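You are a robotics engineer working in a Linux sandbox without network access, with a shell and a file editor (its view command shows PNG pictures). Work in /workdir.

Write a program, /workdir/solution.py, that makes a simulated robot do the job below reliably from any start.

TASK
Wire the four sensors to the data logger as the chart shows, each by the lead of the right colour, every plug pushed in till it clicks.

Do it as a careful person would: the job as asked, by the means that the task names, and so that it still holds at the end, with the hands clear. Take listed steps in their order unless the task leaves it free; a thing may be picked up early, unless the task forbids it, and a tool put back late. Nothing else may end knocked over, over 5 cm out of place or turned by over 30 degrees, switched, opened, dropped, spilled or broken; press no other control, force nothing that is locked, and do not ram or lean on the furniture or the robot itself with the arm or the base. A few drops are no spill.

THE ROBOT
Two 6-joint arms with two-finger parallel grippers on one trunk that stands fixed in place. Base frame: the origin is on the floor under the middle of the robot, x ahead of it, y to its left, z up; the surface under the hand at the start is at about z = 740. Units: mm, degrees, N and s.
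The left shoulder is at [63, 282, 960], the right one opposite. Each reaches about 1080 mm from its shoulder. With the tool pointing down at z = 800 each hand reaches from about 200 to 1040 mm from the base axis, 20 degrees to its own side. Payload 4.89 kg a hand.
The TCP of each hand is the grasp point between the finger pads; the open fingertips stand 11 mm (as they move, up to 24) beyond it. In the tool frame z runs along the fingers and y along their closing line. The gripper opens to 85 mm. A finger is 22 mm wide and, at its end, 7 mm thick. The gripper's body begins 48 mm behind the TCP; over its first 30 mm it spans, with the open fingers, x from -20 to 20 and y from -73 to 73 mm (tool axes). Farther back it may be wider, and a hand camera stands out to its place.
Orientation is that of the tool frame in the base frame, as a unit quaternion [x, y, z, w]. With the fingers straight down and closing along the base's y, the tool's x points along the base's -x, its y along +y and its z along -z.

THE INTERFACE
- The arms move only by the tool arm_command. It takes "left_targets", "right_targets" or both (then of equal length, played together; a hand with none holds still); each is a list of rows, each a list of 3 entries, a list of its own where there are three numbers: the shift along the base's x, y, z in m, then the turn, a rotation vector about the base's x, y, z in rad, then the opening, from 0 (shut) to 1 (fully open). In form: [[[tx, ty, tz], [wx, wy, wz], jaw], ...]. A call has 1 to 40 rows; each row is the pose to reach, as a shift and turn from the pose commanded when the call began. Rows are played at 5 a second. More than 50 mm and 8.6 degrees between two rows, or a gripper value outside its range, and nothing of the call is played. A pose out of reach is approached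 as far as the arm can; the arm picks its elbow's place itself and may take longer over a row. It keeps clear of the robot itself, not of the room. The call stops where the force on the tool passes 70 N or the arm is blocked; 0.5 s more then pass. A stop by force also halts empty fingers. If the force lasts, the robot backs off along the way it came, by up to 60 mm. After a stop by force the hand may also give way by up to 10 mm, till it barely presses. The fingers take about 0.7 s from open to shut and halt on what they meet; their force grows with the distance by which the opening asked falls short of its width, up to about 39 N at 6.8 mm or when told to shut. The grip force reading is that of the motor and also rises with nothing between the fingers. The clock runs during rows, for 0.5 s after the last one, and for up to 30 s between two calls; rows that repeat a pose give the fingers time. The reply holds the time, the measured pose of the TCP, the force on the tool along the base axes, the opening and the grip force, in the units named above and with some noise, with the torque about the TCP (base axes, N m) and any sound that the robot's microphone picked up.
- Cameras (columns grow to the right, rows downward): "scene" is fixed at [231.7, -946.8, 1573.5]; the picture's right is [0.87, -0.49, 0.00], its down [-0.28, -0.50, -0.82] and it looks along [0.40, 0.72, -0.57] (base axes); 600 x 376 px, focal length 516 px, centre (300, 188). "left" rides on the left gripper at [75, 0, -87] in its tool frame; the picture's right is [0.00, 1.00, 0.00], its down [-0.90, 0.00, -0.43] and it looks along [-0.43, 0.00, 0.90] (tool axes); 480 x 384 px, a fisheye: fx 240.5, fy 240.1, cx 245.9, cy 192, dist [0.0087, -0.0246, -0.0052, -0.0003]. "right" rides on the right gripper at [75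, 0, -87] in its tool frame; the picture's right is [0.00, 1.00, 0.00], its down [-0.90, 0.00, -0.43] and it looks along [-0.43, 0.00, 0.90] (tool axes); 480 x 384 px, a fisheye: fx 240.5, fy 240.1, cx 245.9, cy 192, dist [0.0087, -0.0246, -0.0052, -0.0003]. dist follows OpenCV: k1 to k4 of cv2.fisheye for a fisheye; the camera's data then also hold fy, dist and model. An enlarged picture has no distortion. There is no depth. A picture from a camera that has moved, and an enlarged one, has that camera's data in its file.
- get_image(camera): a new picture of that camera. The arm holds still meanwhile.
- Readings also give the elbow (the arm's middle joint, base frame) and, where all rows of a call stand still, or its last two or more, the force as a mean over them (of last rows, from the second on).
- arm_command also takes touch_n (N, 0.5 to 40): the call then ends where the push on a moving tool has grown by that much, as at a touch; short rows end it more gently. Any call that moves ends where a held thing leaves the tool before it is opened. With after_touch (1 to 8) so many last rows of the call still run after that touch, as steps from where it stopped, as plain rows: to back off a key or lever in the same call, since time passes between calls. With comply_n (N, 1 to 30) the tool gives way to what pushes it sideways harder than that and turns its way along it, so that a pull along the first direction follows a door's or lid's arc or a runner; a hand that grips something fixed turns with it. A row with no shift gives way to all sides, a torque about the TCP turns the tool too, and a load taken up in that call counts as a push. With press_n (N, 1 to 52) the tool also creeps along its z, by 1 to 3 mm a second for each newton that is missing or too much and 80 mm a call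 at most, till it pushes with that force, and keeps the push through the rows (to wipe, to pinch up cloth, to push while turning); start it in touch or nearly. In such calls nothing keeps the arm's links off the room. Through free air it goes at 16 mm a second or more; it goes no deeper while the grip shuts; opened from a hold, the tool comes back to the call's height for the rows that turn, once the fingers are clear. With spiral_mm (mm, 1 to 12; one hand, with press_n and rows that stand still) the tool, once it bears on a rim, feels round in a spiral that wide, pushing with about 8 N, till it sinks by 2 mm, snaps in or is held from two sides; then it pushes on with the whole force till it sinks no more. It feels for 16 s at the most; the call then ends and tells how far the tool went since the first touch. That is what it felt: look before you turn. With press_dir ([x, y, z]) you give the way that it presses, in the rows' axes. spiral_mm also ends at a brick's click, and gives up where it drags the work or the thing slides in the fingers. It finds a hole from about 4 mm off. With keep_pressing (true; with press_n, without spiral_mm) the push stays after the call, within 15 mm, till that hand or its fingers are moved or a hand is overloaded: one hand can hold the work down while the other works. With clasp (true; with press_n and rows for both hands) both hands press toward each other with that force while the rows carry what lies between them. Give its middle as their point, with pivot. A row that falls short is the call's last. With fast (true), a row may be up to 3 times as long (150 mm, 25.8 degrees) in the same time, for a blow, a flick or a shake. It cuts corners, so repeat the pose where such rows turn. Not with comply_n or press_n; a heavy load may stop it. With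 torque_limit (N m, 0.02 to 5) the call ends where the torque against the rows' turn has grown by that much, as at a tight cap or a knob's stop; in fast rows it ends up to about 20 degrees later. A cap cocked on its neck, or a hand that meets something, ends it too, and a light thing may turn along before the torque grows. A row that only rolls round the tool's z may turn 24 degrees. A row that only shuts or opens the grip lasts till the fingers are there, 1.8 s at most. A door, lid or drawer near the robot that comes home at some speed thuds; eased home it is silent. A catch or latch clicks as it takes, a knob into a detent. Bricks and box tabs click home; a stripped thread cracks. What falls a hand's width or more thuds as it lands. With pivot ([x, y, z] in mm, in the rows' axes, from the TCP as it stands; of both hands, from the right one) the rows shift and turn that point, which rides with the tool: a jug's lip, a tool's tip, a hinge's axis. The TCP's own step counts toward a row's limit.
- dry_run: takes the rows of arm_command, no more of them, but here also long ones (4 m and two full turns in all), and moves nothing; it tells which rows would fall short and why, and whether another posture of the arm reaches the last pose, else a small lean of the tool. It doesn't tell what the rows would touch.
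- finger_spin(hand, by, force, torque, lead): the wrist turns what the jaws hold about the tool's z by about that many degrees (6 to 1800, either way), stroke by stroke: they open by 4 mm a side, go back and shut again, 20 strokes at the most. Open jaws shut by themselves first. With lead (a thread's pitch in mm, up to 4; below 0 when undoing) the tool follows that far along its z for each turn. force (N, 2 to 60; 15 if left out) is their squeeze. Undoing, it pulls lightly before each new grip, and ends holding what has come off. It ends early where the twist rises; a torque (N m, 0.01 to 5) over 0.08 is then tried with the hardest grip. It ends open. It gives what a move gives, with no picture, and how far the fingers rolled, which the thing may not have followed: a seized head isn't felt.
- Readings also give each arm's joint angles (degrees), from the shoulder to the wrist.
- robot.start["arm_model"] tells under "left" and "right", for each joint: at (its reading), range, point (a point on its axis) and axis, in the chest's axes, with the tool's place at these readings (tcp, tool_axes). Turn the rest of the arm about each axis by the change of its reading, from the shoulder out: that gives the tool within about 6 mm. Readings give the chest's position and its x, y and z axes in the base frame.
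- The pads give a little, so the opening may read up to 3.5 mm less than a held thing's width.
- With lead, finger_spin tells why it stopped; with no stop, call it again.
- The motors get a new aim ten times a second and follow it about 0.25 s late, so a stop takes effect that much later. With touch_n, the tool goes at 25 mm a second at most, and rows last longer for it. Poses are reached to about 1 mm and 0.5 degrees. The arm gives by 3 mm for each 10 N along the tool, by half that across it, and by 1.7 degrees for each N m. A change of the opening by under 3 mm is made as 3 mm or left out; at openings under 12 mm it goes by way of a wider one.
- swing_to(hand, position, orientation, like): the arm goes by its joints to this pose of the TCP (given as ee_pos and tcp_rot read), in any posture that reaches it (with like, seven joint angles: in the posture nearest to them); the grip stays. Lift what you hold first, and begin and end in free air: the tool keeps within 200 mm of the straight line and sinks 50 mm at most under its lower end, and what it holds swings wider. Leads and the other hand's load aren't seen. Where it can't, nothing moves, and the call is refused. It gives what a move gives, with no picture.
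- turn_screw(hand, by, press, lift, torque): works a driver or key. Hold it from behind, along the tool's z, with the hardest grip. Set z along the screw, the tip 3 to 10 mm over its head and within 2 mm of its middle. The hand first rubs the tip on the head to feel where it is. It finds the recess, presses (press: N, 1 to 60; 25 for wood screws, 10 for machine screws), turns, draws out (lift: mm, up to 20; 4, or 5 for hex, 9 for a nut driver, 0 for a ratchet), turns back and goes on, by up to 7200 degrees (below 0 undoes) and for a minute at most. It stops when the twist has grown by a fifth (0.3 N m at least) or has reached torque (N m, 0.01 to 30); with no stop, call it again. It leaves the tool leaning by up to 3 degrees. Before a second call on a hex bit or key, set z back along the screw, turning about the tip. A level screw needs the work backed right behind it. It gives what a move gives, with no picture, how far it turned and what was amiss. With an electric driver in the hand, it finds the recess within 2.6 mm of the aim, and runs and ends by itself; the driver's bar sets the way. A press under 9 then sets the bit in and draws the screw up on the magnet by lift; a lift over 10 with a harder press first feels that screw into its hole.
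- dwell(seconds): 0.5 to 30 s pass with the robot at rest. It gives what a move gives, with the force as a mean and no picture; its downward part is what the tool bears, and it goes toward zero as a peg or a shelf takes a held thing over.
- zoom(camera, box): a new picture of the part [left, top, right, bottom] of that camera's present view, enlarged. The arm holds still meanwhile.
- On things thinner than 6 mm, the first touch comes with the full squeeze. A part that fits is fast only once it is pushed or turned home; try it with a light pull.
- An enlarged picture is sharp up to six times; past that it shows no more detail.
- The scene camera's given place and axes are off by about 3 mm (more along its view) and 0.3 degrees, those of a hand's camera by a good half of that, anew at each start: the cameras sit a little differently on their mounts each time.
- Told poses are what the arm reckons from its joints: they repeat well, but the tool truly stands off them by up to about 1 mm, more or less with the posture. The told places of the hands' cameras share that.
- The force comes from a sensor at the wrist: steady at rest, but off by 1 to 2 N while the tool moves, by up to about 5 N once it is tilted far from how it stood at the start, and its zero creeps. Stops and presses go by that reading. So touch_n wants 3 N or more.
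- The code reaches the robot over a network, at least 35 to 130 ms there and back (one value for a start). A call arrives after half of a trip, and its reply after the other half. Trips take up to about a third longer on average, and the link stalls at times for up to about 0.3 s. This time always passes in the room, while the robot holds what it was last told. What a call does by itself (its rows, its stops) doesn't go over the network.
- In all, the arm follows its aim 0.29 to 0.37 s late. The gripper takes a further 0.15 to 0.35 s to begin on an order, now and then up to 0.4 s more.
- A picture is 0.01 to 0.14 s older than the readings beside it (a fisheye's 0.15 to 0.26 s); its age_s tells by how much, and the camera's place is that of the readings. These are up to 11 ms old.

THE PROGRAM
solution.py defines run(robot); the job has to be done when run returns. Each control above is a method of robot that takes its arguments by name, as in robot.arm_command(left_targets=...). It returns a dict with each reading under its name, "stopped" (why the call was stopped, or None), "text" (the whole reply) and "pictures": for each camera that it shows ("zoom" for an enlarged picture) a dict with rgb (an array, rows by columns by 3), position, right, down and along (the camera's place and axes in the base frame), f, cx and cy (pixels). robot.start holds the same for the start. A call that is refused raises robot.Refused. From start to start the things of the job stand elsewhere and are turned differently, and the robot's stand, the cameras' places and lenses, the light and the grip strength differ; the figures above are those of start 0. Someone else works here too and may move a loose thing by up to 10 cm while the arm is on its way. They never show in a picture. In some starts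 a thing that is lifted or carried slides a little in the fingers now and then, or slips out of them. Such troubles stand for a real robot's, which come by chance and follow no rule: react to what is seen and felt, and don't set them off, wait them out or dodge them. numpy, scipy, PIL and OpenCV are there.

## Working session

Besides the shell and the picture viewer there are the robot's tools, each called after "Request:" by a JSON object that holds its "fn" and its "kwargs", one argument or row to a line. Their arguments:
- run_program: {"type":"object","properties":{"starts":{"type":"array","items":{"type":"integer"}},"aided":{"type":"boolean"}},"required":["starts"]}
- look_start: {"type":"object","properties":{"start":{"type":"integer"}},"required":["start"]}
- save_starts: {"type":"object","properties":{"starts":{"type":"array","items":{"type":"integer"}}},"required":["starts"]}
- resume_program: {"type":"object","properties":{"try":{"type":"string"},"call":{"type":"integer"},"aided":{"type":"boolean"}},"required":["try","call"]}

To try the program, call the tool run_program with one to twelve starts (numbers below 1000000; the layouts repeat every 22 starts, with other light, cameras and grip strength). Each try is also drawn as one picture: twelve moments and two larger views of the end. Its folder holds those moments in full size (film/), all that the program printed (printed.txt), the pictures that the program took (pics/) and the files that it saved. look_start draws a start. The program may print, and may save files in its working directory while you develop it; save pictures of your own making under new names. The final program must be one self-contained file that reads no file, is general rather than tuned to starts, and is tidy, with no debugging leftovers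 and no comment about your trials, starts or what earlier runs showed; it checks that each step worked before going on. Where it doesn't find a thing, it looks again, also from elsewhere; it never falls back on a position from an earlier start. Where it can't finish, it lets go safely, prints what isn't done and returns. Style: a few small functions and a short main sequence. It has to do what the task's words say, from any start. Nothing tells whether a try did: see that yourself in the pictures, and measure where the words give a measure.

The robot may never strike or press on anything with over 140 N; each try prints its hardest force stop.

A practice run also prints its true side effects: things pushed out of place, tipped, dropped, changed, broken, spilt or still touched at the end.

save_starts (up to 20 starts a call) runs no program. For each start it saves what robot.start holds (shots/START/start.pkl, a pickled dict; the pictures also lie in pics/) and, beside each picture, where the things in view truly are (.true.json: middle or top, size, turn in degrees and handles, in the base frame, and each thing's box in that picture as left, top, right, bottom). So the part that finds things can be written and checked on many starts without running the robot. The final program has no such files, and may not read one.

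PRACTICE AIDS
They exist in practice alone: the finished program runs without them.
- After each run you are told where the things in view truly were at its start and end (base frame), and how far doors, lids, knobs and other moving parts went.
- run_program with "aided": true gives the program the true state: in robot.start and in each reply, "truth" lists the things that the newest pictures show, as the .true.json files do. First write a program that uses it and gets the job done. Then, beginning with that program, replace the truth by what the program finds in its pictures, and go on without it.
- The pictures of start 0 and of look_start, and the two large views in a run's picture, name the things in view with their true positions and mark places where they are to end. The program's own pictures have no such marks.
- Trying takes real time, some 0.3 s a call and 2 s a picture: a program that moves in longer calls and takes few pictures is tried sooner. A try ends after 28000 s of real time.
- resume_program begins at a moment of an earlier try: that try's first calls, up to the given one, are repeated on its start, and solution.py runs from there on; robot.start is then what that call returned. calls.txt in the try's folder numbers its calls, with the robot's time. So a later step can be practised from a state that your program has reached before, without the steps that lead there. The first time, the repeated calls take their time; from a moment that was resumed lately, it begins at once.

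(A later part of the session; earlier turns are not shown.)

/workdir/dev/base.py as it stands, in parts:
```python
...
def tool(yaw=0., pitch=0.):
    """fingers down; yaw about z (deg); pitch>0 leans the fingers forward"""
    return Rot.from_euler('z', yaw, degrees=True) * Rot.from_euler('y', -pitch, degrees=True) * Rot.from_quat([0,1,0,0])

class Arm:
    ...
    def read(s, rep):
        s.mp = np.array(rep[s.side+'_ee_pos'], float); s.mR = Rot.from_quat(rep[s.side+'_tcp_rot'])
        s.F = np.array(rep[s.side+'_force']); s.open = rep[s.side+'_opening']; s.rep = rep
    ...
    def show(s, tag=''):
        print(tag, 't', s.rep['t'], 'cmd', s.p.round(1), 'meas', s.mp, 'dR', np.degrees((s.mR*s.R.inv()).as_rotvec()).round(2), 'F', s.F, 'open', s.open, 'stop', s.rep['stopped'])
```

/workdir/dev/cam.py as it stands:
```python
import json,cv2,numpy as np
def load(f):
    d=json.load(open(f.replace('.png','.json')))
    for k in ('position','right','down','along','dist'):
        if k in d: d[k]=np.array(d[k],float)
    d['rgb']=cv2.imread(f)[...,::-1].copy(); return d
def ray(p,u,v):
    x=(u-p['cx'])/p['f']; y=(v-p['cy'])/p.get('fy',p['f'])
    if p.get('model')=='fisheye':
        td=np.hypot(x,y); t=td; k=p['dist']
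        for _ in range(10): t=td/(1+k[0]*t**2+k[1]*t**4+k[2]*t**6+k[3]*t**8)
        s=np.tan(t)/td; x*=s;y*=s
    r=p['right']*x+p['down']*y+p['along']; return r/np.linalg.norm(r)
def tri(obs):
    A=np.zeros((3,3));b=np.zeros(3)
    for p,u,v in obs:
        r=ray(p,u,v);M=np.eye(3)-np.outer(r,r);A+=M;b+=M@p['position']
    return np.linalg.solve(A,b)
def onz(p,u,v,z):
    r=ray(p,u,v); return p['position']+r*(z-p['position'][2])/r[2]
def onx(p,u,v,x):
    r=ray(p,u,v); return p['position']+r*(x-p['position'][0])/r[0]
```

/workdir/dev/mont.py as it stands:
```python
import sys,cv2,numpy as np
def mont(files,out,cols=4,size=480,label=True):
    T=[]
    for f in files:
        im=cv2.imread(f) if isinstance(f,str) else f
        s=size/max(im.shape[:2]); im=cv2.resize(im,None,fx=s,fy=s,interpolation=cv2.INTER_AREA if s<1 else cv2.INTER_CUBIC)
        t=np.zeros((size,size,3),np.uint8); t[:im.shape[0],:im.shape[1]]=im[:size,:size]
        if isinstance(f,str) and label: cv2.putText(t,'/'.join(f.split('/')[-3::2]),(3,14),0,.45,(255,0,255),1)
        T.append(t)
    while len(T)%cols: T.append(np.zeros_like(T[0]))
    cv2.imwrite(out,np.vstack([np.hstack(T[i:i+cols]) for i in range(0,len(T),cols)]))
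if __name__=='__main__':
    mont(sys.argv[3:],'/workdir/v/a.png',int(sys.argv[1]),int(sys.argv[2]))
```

View /workdir/v/a.png

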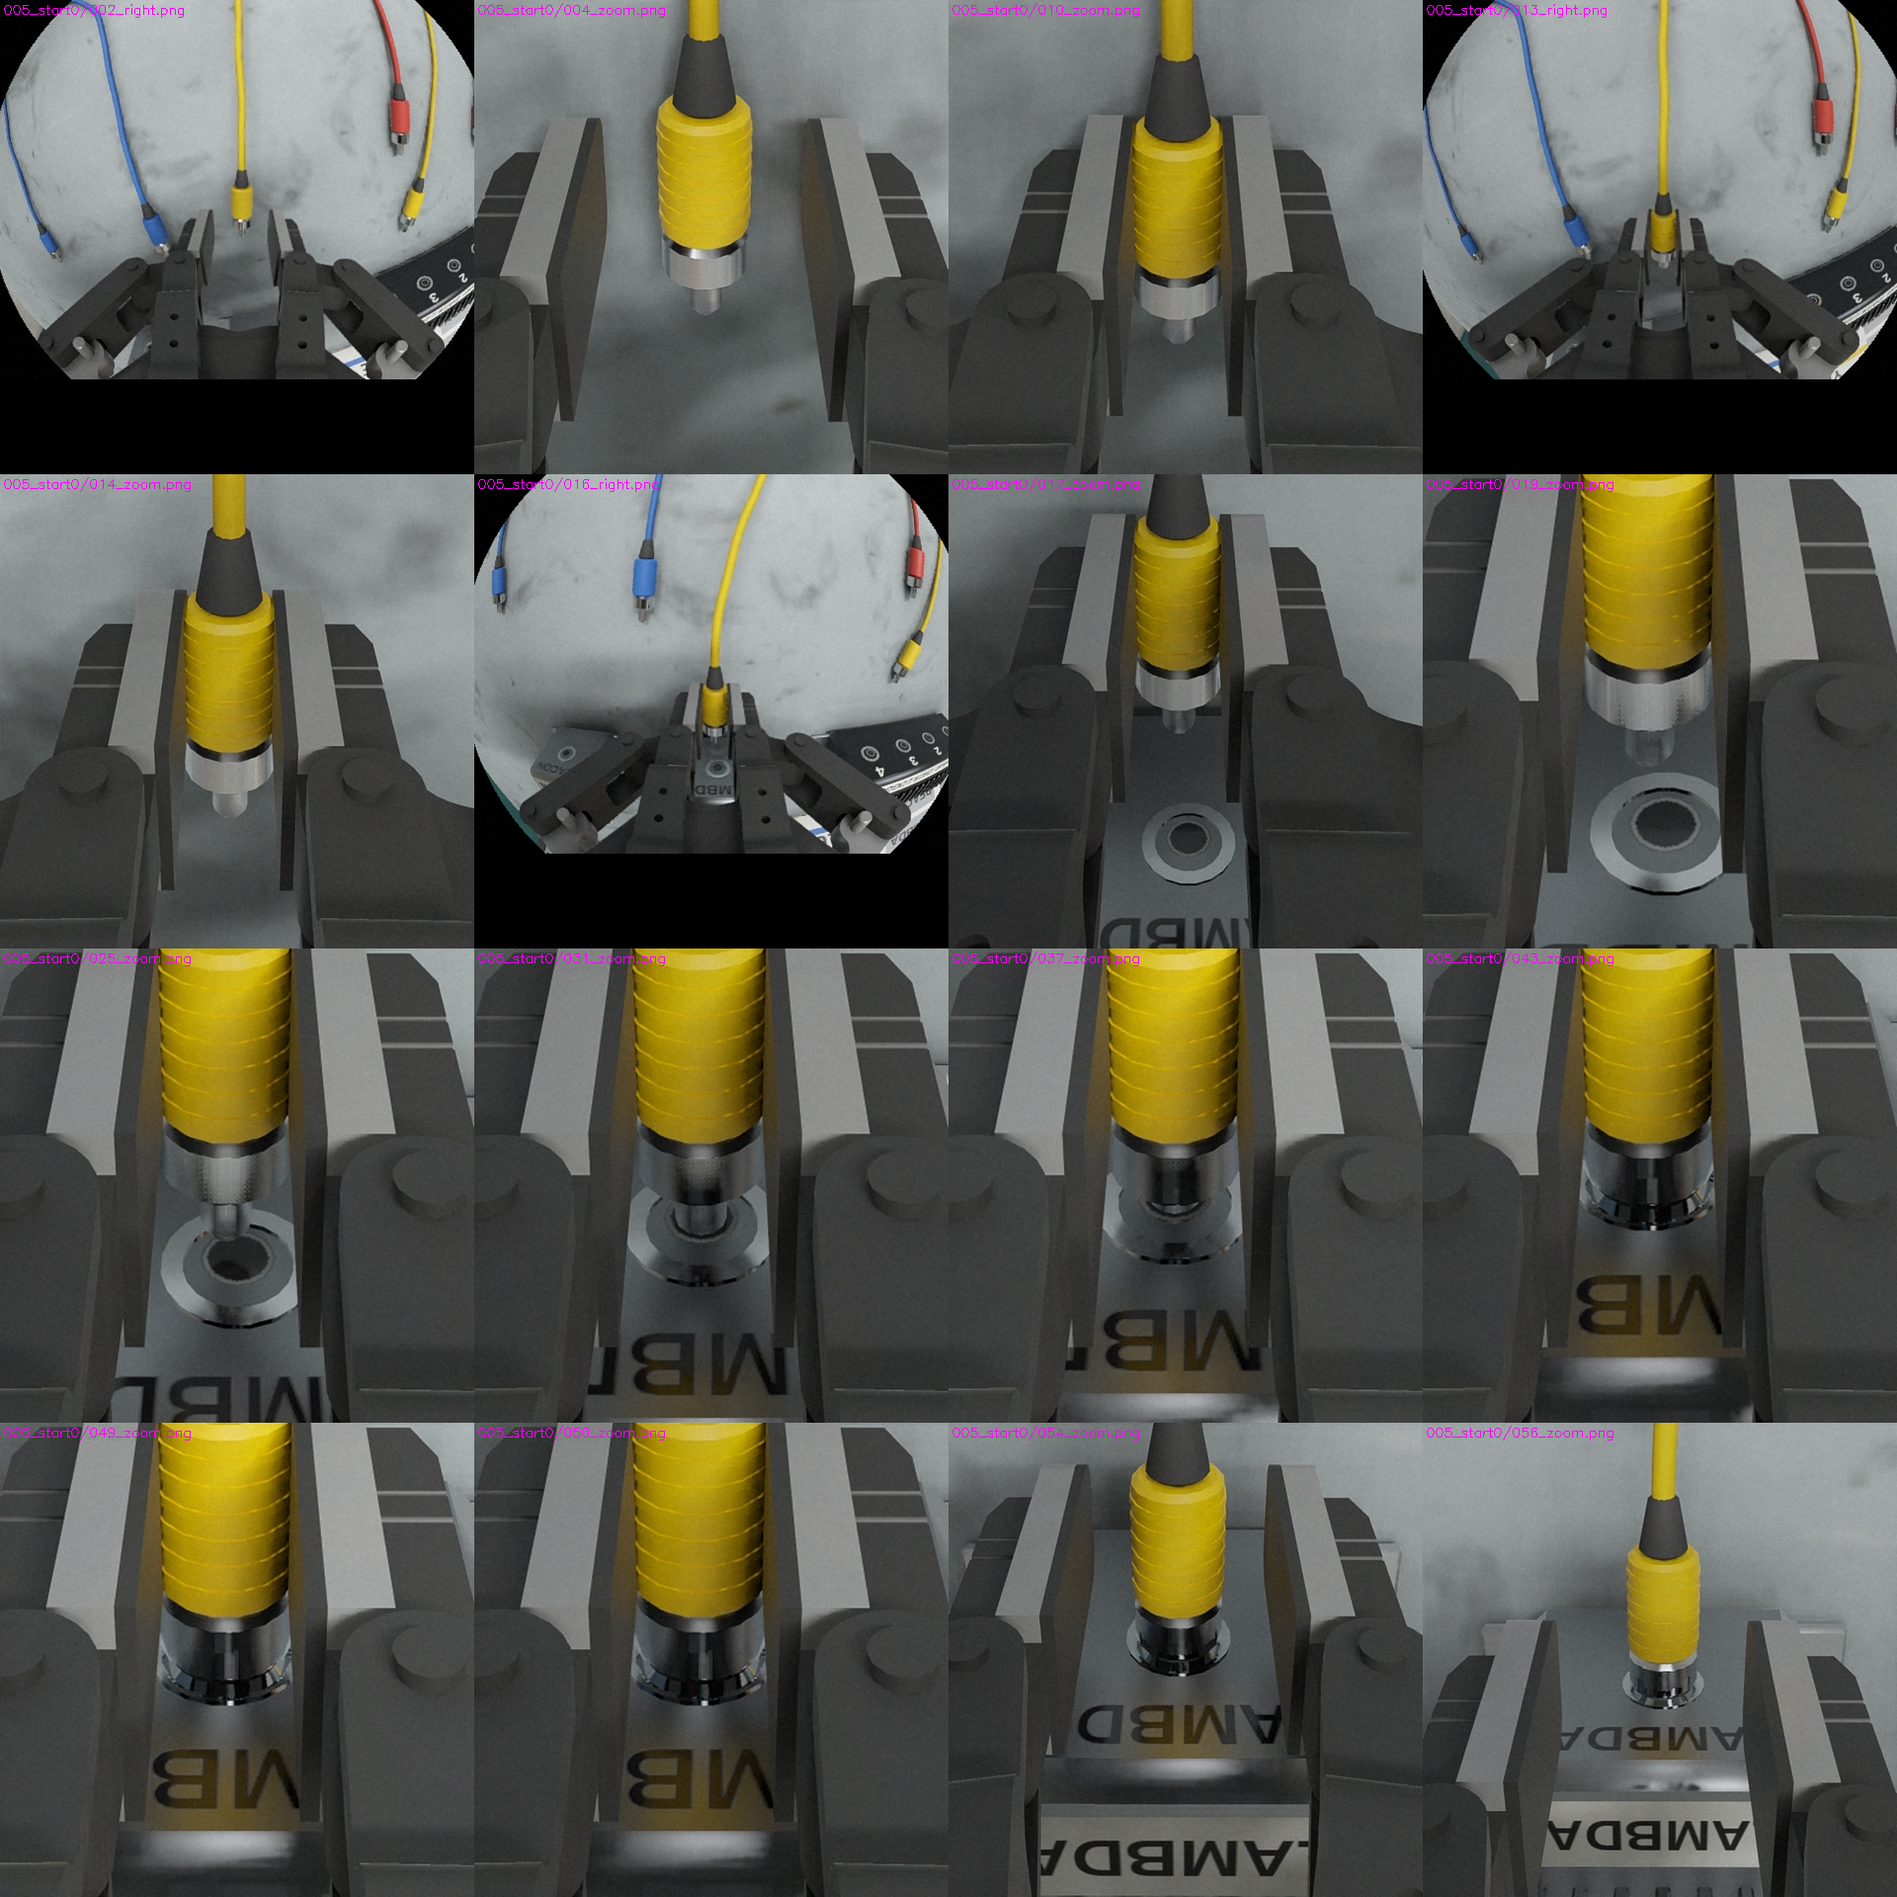

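```bash
cd /workdir; grep -v -e ^left -e ^chest runs/005_start0/printed.txt | head -60
```

```text
 t 2.5 cmd [ 764.2 -153.   800. ] meas [ 763.4 -152.8  799.7] dR [-0.11  0.02  0.3 ] F [-0.1  0.2 -0.2] open 30.4 stop None
 t 3.4 cmd [ 764.2 -153.   772. ] meas [ 763.9 -153.   772.4] dR [ 0.11 -0.02  0.19] F [0.6 0.2 0.5] open 30.4 stop None
 t 5.5 cmd [ 764.1 -152.9  763.7] meas [ 764.1 -152.9  763.7] dR [0. 0. 0.] F [0.3 0.3 1.3] open 30.4 stop stopped in row 7 (right hand): the force on the tool changed by as much as was asked; the commanded pose now lies on the row's line, as far along as the tool got
t: 5.5
right_ee_pos: [764.1, -152.9, 763.7]
right_tcp_rot: [0.172, 0.985, 0.0, 0.0]
right_force: [0.3, 0.3, 1.3]
right_ft_torque: [-0.03, 0.07, 0.01]
right_opening: 30.4
right_gripper_force: 0.0
right_joint angles: [10.5, 49.6, 0.0, 76.4, 125.9, 90.0, 30.3]
right_elbow: [377.2, -354.1, 1236.0]
right joints allow a turn about the tool's z of: [140.0, -200.0]
stopped in row 7 (right hand): the force on the tool changed by as much as was asked; the commanded pose now lies on the row's line, as far along as the tool got
 t 6.7 cmd [ 764.1 -152.9  763.7] meas [ 764.2 -152.9  763.7] dR [ 0.11 -0.02  0.  ] F [0.4 0.1 0.5] open 30.4 stop None
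 t 8.0 cmd [ 764.1 -152.9  765.7] meas [ 764.1 -153.   765.7] dR [ 0.11 -0.02  0.  ] F [ 0.1 -0.4  0.2] open 30.4 stop None
 t 9.7 cmd [ 764.1 -152.9  765.7] meas [ 764.1 -153.   765.6] dR [ 0.11 -0.02  0.  ] F [ 0.2 -0.4  0.1] open 13.6 stop None
t: 9.7
right_ee_pos: [764.1, -153.0, 765.6]
right_tcp_rot: [0.172, 0.985, 0.001, 0.0]
right_force: [0.2, -0.4, 0.1]
right_mean force: [0.13, -0.26, 0.12]
right_ft_torque: [0.06, 0.03, 0.01]
right_opening: 13.6
right_gripper_force: 38.7
right_joint angles: [10.5, 49.4, 0.0, 76.3, 125.8, 89.9, 30.3]
right_elbow: [376.2, -354.1, 1237.1]
right joints allow a turn about the tool's z of: [140.0, -200.0]
 t 10.7 cmd [ 764.1 -152.9  797.7] meas [ 763.9 -153.2  797. ] dR [0. 0. 0.] F [ 1.1 -0.2 -0.6] open 13.6 stop None
 t 12.5 cmd [ 830.  -181.6  798.2] meas [ 829.8 -181.7  798. ] dR [-0.23 -0.11 -0.34] F [ 0.8 -0.2  0.4] open 13.6 stop None
 t 13.9 cmd [ 847.  -181.6  798.2] meas [ 846.8 -182.   797.8] dR [-0.23 -0.11 -0.46] F [ 0.6 -0.2 -0.2] open 13.6 stop None
 t 15.3 cmd [ 848.5 -181.6  798.2] meas [ 848.4 -181.5  797.9] dR [-0.23 -0.11 -0.46] F [-0.2  0.  -0.5] open 13.6 stop None
[] [0.01, -0.02, 0.0]
 t 16.6 cmd [ 850.  -181.6  798.2] meas [ 849.6 -181.1  797.8] dR [-0.23 -0.11 -0.46] F [ 0.2 -0.5 -0.3] open 13.6 stop None
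[] [0.08, 0.04, -0.01]
 t 17.8 cmd [ 851.5 -181.6  798.2] meas [ 851.3 -181.7  797.8] dR [-0.23 -0.11 -0.46] F [ 0.  -0.2 -0.5] open 13.6 stop None
[] [0.01, 0.03, -0.01]
 t 19.1 cmd [ 853.  -181.6  798.2] meas [ 852.8 -181.2  798. ] dR [-0.23 -0.11 -0.46] F [-0.3  0.1 -0.3] open 13.6 stop None
[] [-0.02, -0.03, 0.0]
 t 20.5 cmd [ 854.5 -181.6  798.2] meas [ 854.8 -181.4  797.7] dR [-0.23 -0.11 -0.46] F [-0.3 -0.7 -0.9] open 13.6 stop None
[] [0.11, -0.04, 0.0]
 t 21.8 cmd [ 856.  -181.6  798.2] meas [ 855.7 -181.9  798.1] dR [-0.23 -0.11 -0.46] F [ 0.2 -0.5 -0.6] open 13.6 stop None
[] [0.07, 0.06, 0.0]
 t 23.0 cmd [ 857.5 -181.6  798.2] meas [ 856.6 -180.7  798.6] dR [ 0.11  0.   -0.11] F [-2.7  2.7 -0.4] open 13.6 stop None
[] [0.08, 0.14, 0.08]
 t 24.3 cmd [ 859.  -181.6  798.2] meas [ 857.9 -180.6  798.7] dR [ 0.    0.   -0.11] F [-3.7  2.7  2.1] open 13.6 stop None
[] [0.06, 0.14, 0.07]
 t 25.7 cmd [ 860.5 -181.6  798.2] meas [ 858.7 -180.5  798.5] dR [ 0.    0.11 -0.11] F [-6.2  2.   2.7] open 13.6 stop None
[] [0.12, 0.15, 0.07]
 t 27.0 cmd [ 862.  -181.6  798.2] meas [ 860.1 -180.5  798.7] dR [ 0.    0.11 -0.11] F [-7.9  1.2  2.4] open 13.6 stop None
[] [0.05, 0.17, 0.05]
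 t 28.2 cmd [ 863.5 -181.6  798.2] meas [ 860.7 -180.4  798.8] dR [ 0.    0.11 -0.11] F [-8.2  1.9  2.6] open 13.6 stop None
[] [0.05, 0.15, 0.06]
 t 29.5 cmd [ 865.  -181.6  798.2] meas [ 861.1 -180.3  798.8] dR [-0.11  0.34 -0.23] F [-11.9   1.1   2.8] open 13.6 stop None
[] [-0.02, 0.25, 0.02]
 t 30.9 cmd [ 866.5 -181.6  798.2] meas [ 864.3 -180.6  798.9] dR [ 0.    0.23 -0.11] F [-7.8  2.2  1.8] open 13.6 stop None
['heard: snap'] [0.03, 0.09, 0.05]
 t 32.1 cmd [ 868.  -181.6  798.2] meas [ 865.5 -180.4  798.8] dR [ 0.    0.23 -0.11] F [-9.3  1.3  3.4] open 13.6 stop None
[] [0.02, 0.08, 0.04]
 t 33.4 cmd [ 869.5 -181.6  798.2] meas [ 865.6 -180.4  798.8] dR [-0.11  0.34 -0.11] F [-13.2   0.9   4.7] open 13.6 stop None
```

View /workdir/runs/005_start0/film.png

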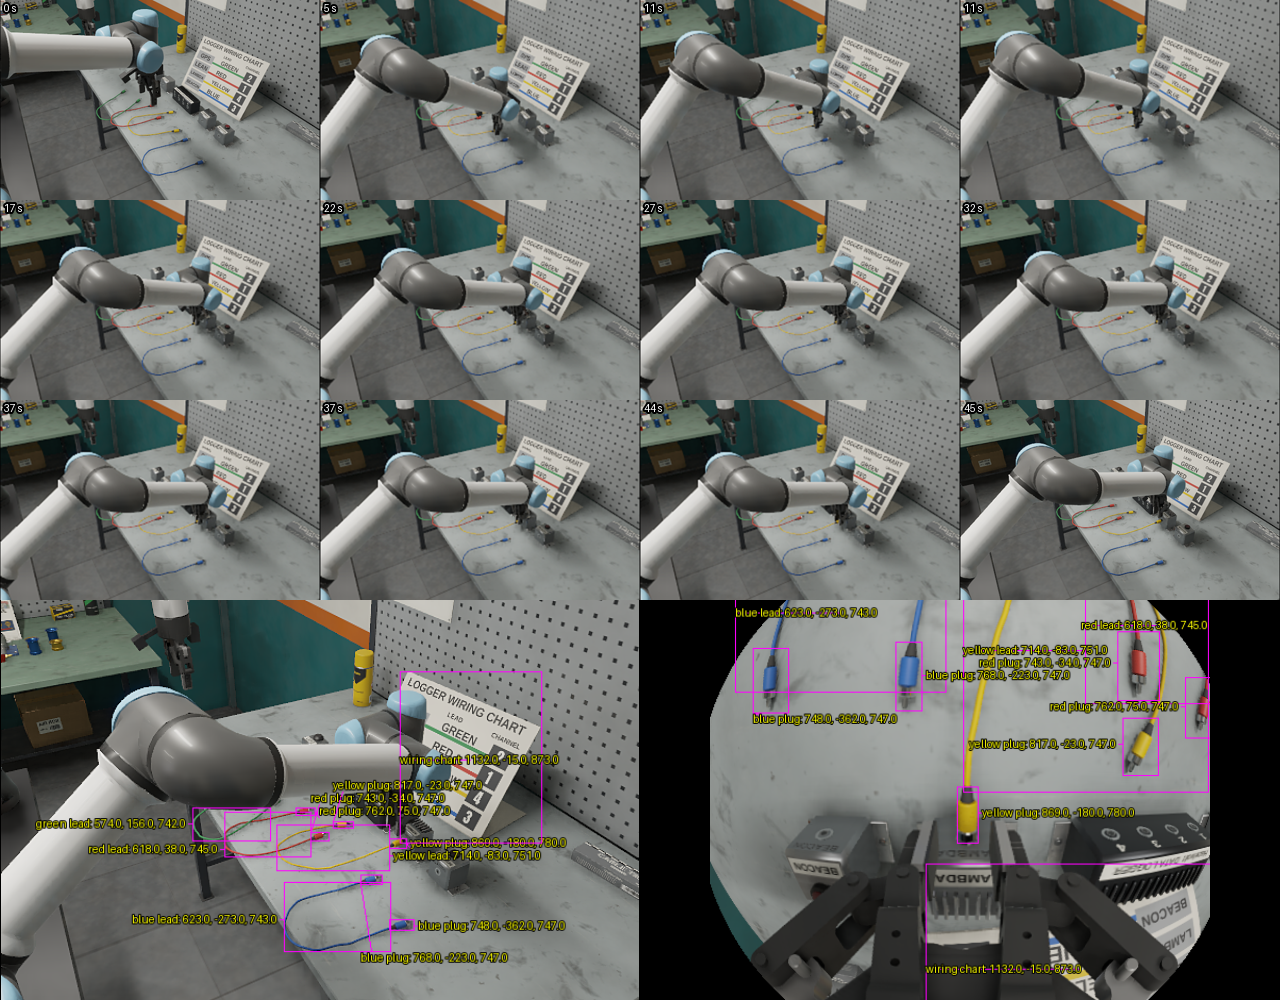

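```bash
cd /workdir; cat >> dev/cam.py <<'E'
def proj(p,P):
    Q=(np.asarray(P,float)-p['position'])@np.array([p['right'],p['down'],p['along']]).T
    if p.get('model')=='fisheye':
        r=np.hypot(Q[...,0],Q[...,1])+1e-9; t=np.arctan2(r,Q[...,2]); k=p['dist']
        s=t*(1+k[0]*t**2+k[1]*t**4+k[2]*t**6+k[3]*t**8)/r
    else: s=1/Q[...,2]
    return np.stack([p['cx']+p['f']*s*Q[...,0],p['cy']+p.get('fy',p['f'])*s*Q[...,1]],-1)
def ortho(p,x0,x1,y0,y1,z,res=1.):
    X,Y=np.meshgrid(np.arange(x1,x0,-res),np.arange(y1,y0,-res),indexing='ij')
    uv=proj(p,np.stack([X,Y,np.full_like(X,z)],-1)).astype(np.float32)
    return cv2.remap(p['rgb'],uv[...,0],uv[...,1],cv2.INTER_LINEAR)
E
python3 - <<'E'
import sys; sys.path.insert(0,'dev')
from cam import *
T=[]
for i in range(22):
    a=ortho(load(f'shots/{i}/pics/000_left.png'),450,1100,0,480,780,2.);b=ortho(load(f'shots/{i}/pics/000_right.png'),450,1100,-480,0,780,2.)
    im=np.hstack([a,b])[...,::-1].copy()
    for x in (800,900,1000): cv2.line(im,(0,(1100-x)//2),(480,(1100-x)//2),(255,0,255),1)
    cv2.putText(im,str(i),(3,310),0,.7,(255,0,255),2)
    T.append(im)
T+=[T[0]*0]*2
cv2.imwrite('v/a.png',np.vstack([np.hstack(T[i:i+4]) for i in range(0,24,4)]))
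E
```

```text
(no output)
```

View /workdir/v/a.png

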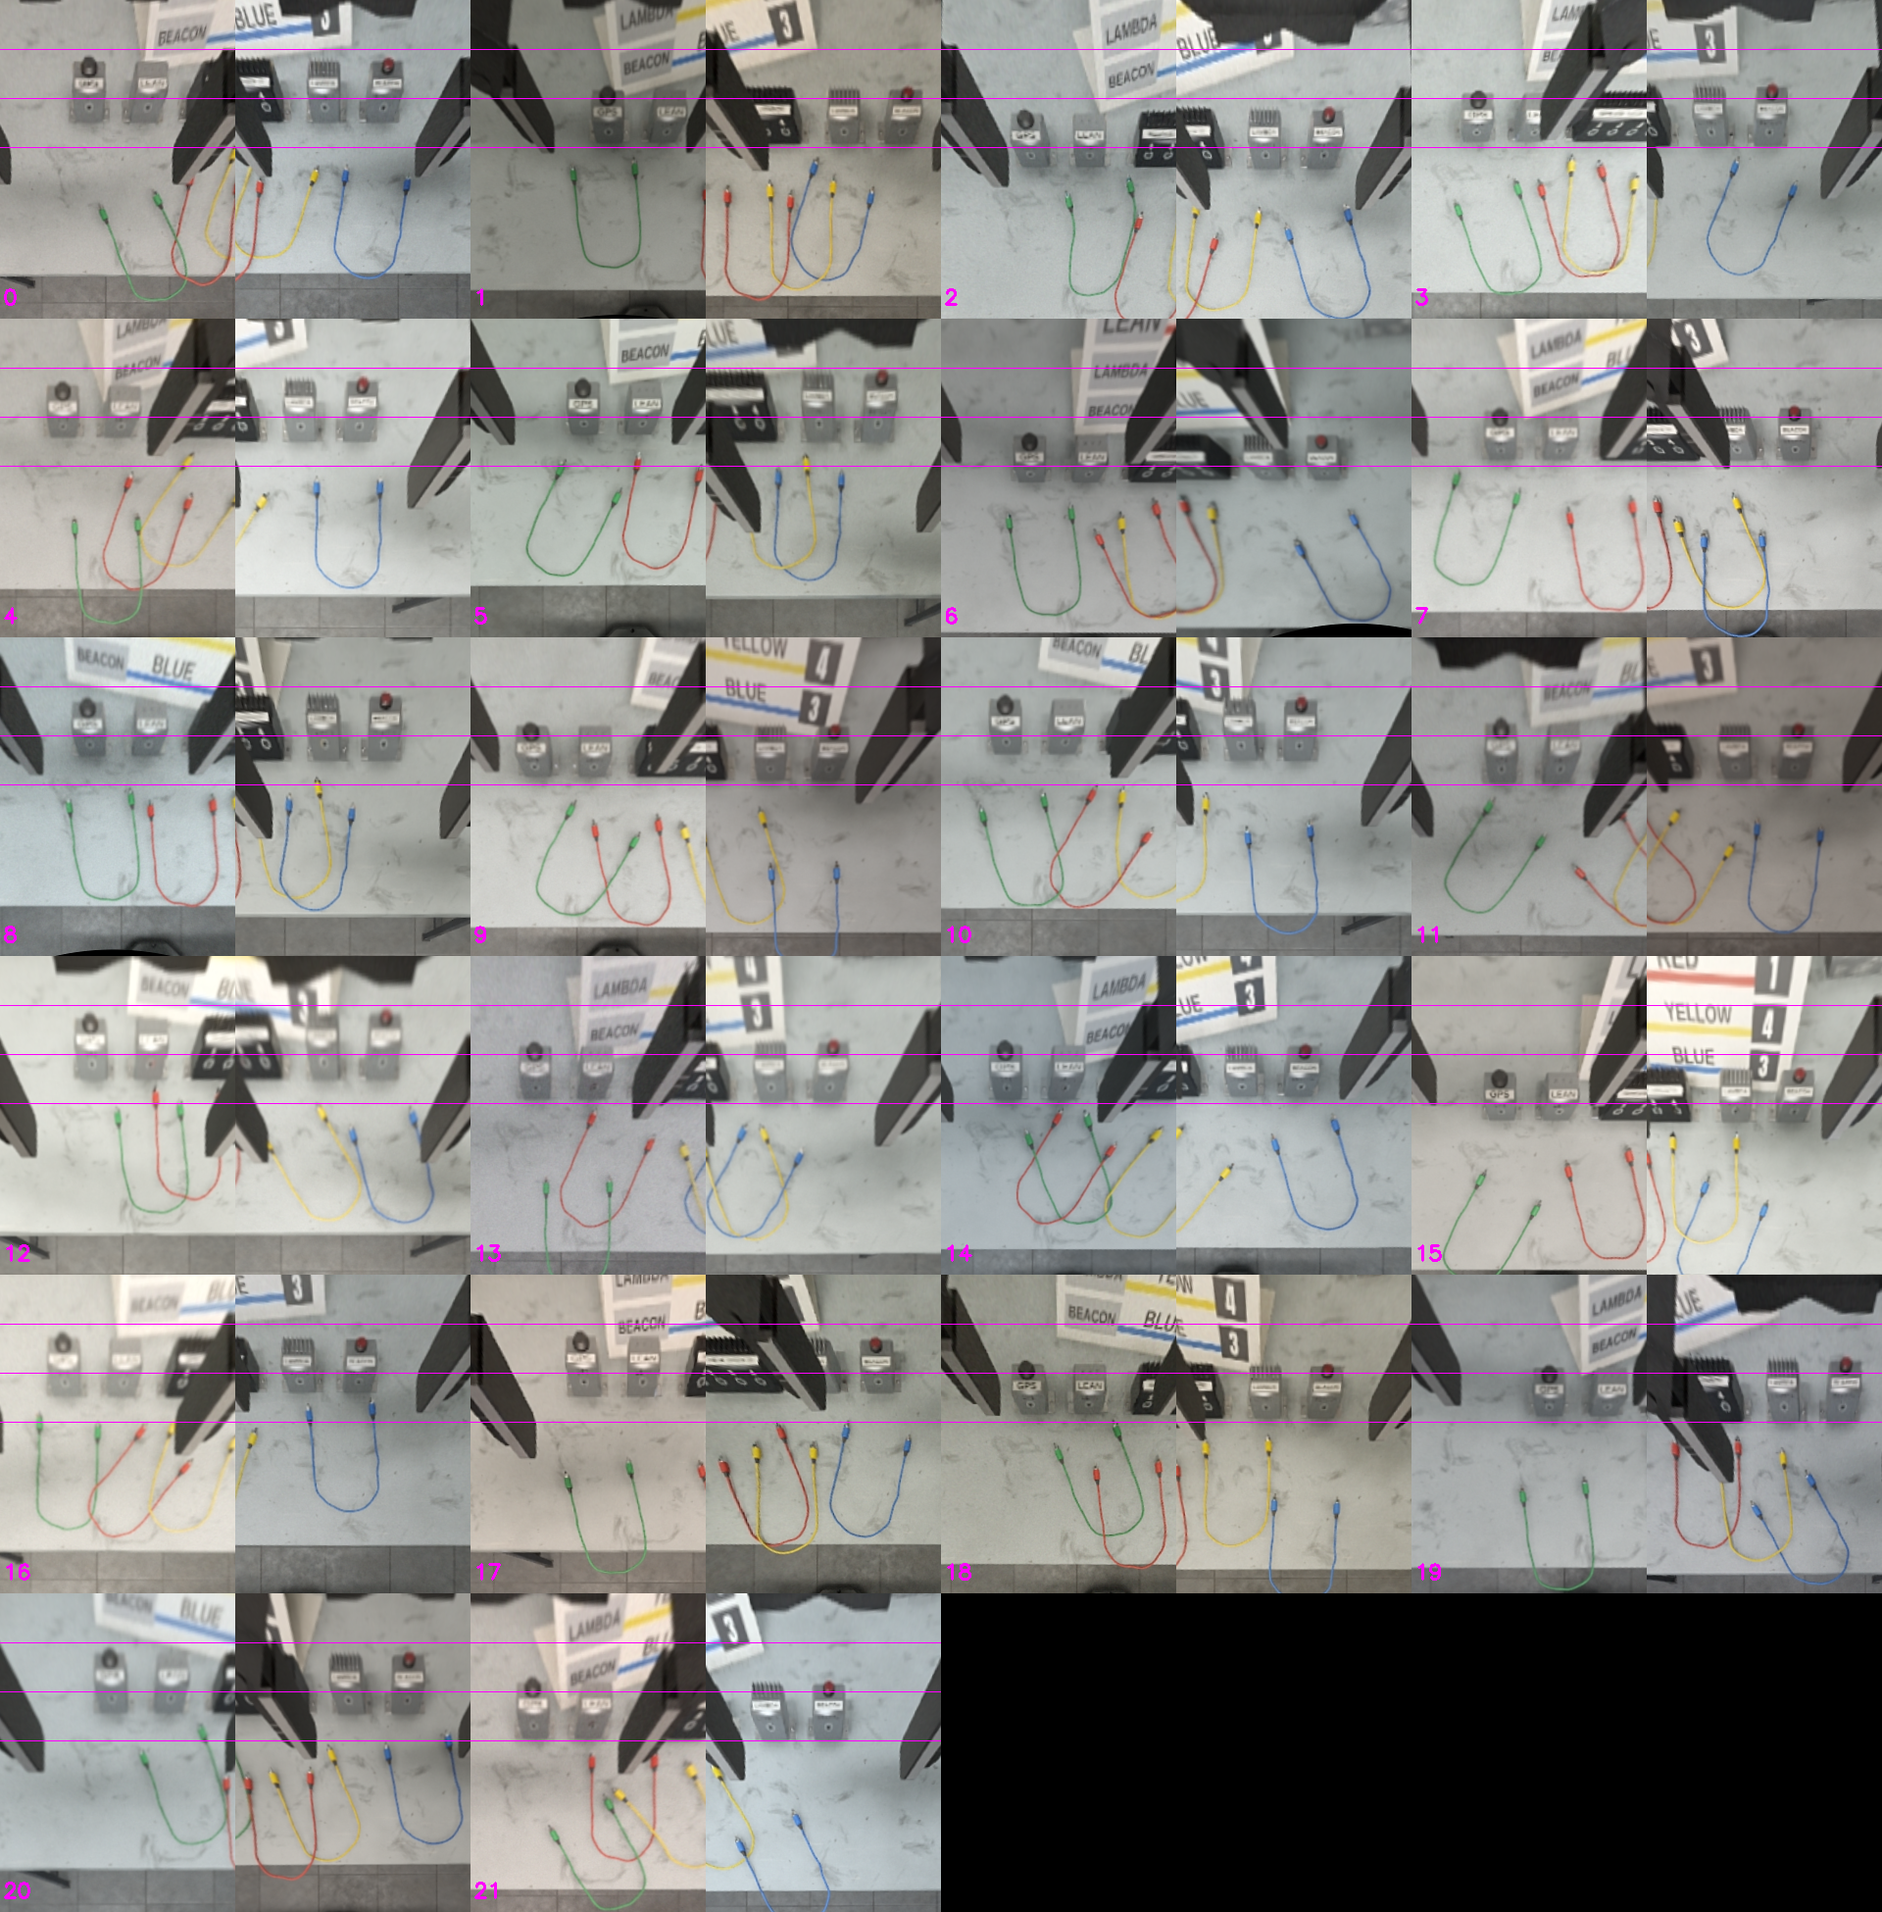

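```bash
cd /workdir; cat >> dev/base.py <<'E'

def both(robot, arms, poses):
    n=1; D=[]
    for a,(p,R) in zip(arms,poses):
        d=np.array(p,float)-a.p; w=(R*a.R.inv()).as_rotvec(); D.append((d,w))
        n=int(max(n,np.ceil(np.linalg.norm(d)/45),np.ceil(np.degrees(np.linalg.norm(w))/8.4)))
    kw={a.side+'_targets':[[(d*k/n/1000).tolist(),(w*k/n).tolist(),a.jaw] for k in list(range(1,n+1))+[n]] for a,(d,w) in zip(arms,D)}
    rep=robot.arm_command(**kw)
    for a,(p,R) in zip(arms,poses):
        a.read(rep); a.p=np.array(p,float); a.R=R
    return rep
E
cat > dev/e3.py <<'E'
def run(robot):
    A=[Arm(robot,'left'),Arm(robot,'right')]
    both(robot,A,[([690,s*170,1050],tool(0,50)) for s in (1,-1)]); [a.show() for a in A]
    robot.get_image(camera='left'); robot.get_image(camera='right')
    robot.zoom(camera='left',box=[70,60,270,240]); robot.zoom(camera='right',box=[220,60,420,240])
    both(robot,A,[([680,s*170,880],tool(0,40)) for s in (1,-1)]); [a.show() for a in A]
    for h in ('left','right'):
        robot.zoom(camera=h,box=[75,100,265,230]); robot.zoom(camera=h,box=[227,100,417,230])
    both(robot,A,[([720,s*170,920],tool(0,10)) for s in (1,-1)]); [a.show() for a in A]
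    robot.get_image(camera='left'); robot.get_image(camera='right')
E
cat dev/base.py dev/e3.py > solution.py
```

```text
(no output)
```

Request:
{"fn": "run_program", "kwargs": {
  "starts": [12,15,20],
  "aided": true
}}

```text
start 12: the program ran to its end; ended at 6 s after 13 calls; force stops 0; side effects: none; picture: runs/006_start12/film.png
truly, at the start (base frame, mm): green lead middle [677.0, 159.0, 743.0]; green plug middle [803.0, 246.0, 747.0], turned -83.0 degrees; green plug middle [821.0, 107.0, 747.0], turned -83.0 degrees; red lead middle [708.0, 88.0, 744.0]; red plug middle [847.0, 162.0, 747.0], turned -87.0 degrees; red plug middle [843.0, 23.0, 747.0], turned -89.0 degrees; yellow lead middle [660.0, -179.0, 743.0]; yellow plug middle [743.0, -51.0, 747.0], turned -60.0 degrees; yellow plug middle [813.0, -172.0, 747.0], turned -60.0 degrees; blue lead middle [653.0, -347.0, 743.0]; blue plug middle [764.0, -241.0, 747.0], turned -73.0 degrees; blue plug middle [804.0, -375.0, 747.0], turned -73.0 degrees
truly, at the end (base frame, mm): green lead middle [677.0, 159.0, 743.0]; green plug middle [803.0, 246.0, 747.0], turned -83.0 degrees; green plug middle [821.0, 107.0, 747.0], turned -83.0 degrees; red lead middle [708.0, 88.0, 744.0]; red plug middle [847.0, 162.0, 747.0], turned -87.0 degrees; red plug middle [843.0, 23.0, 747.0], turned -89.0 degrees; yellow lead middle [660.0, -179.0, 743.0]; yellow plug middle [743.0, -51.0, 747.0], turned -60.0 degrees; yellow plug middle [813.0, -172.0, 747.0], turned -60.0 degrees; blue lead middle [653.0, -347.0, 743.0]; blue plug middle [764.0, -241.0, 747.0], turned -73.0 degrees; blue plug middle [804.0, -375.0, 747.0], turned -73.0 degrees; wiring chart middle [1101.0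, 2.0, 873.0], turned -99.0 degrees
 t 2.1 cmd [ 690.  170. 1050.] meas [ 689.8  169.9 1050. ] dR [-0.05  0.31  0.1 ] F [-1.5 -1.  -0.1] open 85.3 stop None
 t 2.1 cmd [ 690. -170. 1050.] meas [ 690.3 -169.9 1049.8] dR [ 0.05  0.2  -0.1 ] F [ 2.9 -1.8 -1.1] open 85.3 stop None
 t 4.2 cmd [680. 170. 880.] meas [679.4 170.  880. ] dR [-0.19 -0.13  0.18] F [-1.1 -0.4  0.7] open 85.3 stop None
 t 4.2 cmd [ 680. -170.  880.] meas [ 680.5 -169.9  880.2] dR [ 0.04  0.12 -0.11] F [ 2.4 -1.1 -0.6] open 85.3 stop None
 t 6.3 cmd [720. 170. 920.] meas [719.2 170.3 919.9] dR [ 0.09 -0.21  0.24] F [-0.1 -0.1 -0.2] open 85.3 stop None
 t 6.3 cmd [ 720. -170.  920.] meas [ 720.2 -170.   920.1] dR [ 0.02 -0.1  -0.23] F [ 0.4  0.  -0.3] open 85.3 stop None

start 15: the program ran to its end; ended at 7 s after 13 calls; force stops 0; side effects: none; picture: runs/006_start15/film.png
truly, at the start (base frame, mm): green lead middle [502.0, 352.0, 743.0]; green plug middle [655.0, 346.0, 747.0], turned -119.0 degrees; green plug middle [587.0, 224.0, 747.0], turned -119.0 degrees; red lead middle [559.0, 50.0, 743.0]; red plug middle [674.0, 151.0, 747.0], turned -76.0 degrees; red plug middle [708.0, 16.0, 747.0], turned -76.0 degrees; yellow lead middle [605.0, -112.0, 744.0]; yellow plug middle [742.0, -42.0, 747.0], turned -90.0 degrees; yellow plug middle [741.0, -182.0, 747.0], turned -90.0 degrees; blue lead middle [492.0, -128.0, 743.0]; blue plug middle [645.0, -113.0, 747.0], turned -112.0 degrees; blue plug middle [593.0, -243.0, 747.0], turned -112.0 degrees
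truly, at the end (base frame, mm): green lead middle [502.0, 352.0, 743.0]; green plug middle [655.0, 346.0, 747.0], turned -119.0 degrees; green plug middle [587.0, 224.0, 747.0], turned -119.0 degrees; red lead middle [559.0, 50.0, 743.0]; red plug middle [674.0, 151.0, 747.0], turned -76.0 degrees; red plug middle [708.0, 16.0, 747.0], turned -76.0 degrees; yellow lead middle [605.0, -112.0, 744.0]; yellow plug middle [742.0, -42.0, 747.0], turned -90.0 degrees; yellow plug middle [741.0, -182.0, 747.0], turned -90.0 degrees; blue lead middle [492.0, -128.0, 743.0]; blue plug middle [645.0, -113.0, 747.0], turned -112.0 degrees; blue plug middle [593.0, -243.0, 747.0], turned -112.0 degrees; wiring chart middle [966.0, -86.0, 873.0], turned -93.0 degrees
 t 2.1 cmd [ 690.  170. 1050.] meas [ 689.9  170.2 1049.9] dR [-0.15 -0.05  0.06] F [0.5 2.3 0.8] open 85.1 stop None
 t 2.1 cmd [ 690. -170. 1050.] meas [ 690.1 -169.7 1050. ] dR [ 0.   -0.05  0.  ] F [-1.7  0.2 -2.6] open 85.1 stop None
 t 4.2 cmd [680. 170. 880.] meas [679.7 170.1 880.1] dR [0.11 0.12 0.04] F [0.9 1.4 1.3] open 85.1 stop None
 t 4.2 cmd [ 680. -170.  880.] meas [ 679.4 -169.6  880. ] dR [ 0.04  0.12 -0.11] F [-1.6  0.  -1.3] open 85.1 stop None
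 t 6.4 cmd [720. 170. 920.] meas [719.9 170.1 920.1] dR [-0.25  0.24  0.21] F [0.5 0.3 0.2] open 85.1 stop None
 t 6.4 cmd [ 720. -170.  920.] meas [ 719.8 -169.6  919.8] dR [ 0.12  0.24 -0.1 ] F [-0.8  0.2 -1. ] open 85.1 stop None

start 20: the program ran to its end; ended at 7 s after 13 calls; force stops 0; side effects: none; picture: runs/006_start20/film.png
truly, at the start (base frame, mm): green lead middle [688.0, 73.0, 743.0]; green plug middle [788.0, 184.0, 747.0], turned -67.0 degrees; green plug middle [844.0, 56.0, 747.0], turned -66.0 degrees; red lead middle [603.0, -77.0, 744.0]; red plug middle [733.0, 3.0, 747.0], turned -85.0 degrees; red plug middle [745.0, -136.0, 747.0], turned -88.0 degrees; yellow lead middle [643.0, -169.0, 743.0]; yellow plug middle [745.0, -54.0, 747.0], turned -69.0 degrees; yellow plug middle [795.0, -185.0, 747.0], turned -69.0 degrees; blue lead middle [679.0, -407.0, 743.0]; blue plug middle [799.0, -310.0, 747.0], turned -78.0 degrees; blue plug middle [827.0, -448.0, 747.0], turned -78.0 degrees
truly, at the end (base frame, mm): green lead middle [688.0, 73.0, 743.0]; green plug middle [788.0, 184.0, 747.0], turned -67.0 degrees; green plug middle [844.0, 56.0, 747.0], turned -66.0 degrees; red lead middle [603.0, -77.0, 744.0]; red plug middle [733.0, 3.0, 747.0], turned -85.0 degrees; red plug middle [745.0, -136.0, 747.0], turned -88.0 degrees; yellow lead middle [643.0, -169.0, 743.0]; yellow plug middle [745.0, -54.0, 747.0], turned -69.0 degrees; yellow plug middle [795.0, -185.0, 747.0], turned -69.0 degrees; blue lead middle [679.0, -407.0, 743.0]; blue plug middle [799.0, -310.0, 747.0], turned -78.0 degrees; blue plug middle [827.0, -448.0, 747.0], turned -78.0 degrees; wiring chart middle [1125.0,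 63.0, 873.0], turned -106.0 degrees
 t 2.2 cmd [ 690.  170. 1050.] meas [ 689.5  170.5 1050.2] dR [-0.2   0.31  0.16] F [-1.1  0.3  1.6] open 85.1 stop None
 t 2.2 cmd [ 690. -170. 1050.] meas [ 690.  -169.6 1049.9] dR [-0.1   0.2   0.21] F [-2.7  2.5  0. ] open 85.1 stop None
 t 4.5 cmd [680. 170. 880.] meas [679.5 170.1 880.3] dR [ 0.03 -0.24  0.25] F [-0.5  0.3  1.5] open 85.1 stop None
 t 4.5 cmd [ 680. -170.  880.] meas [ 679.8 -169.8  880.1] dR [ 0.07 -0.13  0.15] F [-2.2  2.6  0.5] open 85.1 stop None
 t 6.8 cmd [720. 170. 920.] meas [719.9 170.2 920.3] dR [0.33 0.02 0.14] F [0.1 0.2 0.2] open 85.1 stop None
 t 6.8 cmd [ 720. -170.  920.] meas [ 720.1 -169.5  920.4] dR [-0.01  0.24  0.11] F [-0.4  0.5  0.1] open 85.1 stop None
```

```bash
cd /workdir; ls runs; python3 dev/mont.py 5 384 $(ls runs/00[678]_start*/pics/*.png | grep -v /000_)
```

```text
002_start1
004_start0
005_start0
006_start12
006_start15
006_start20
```

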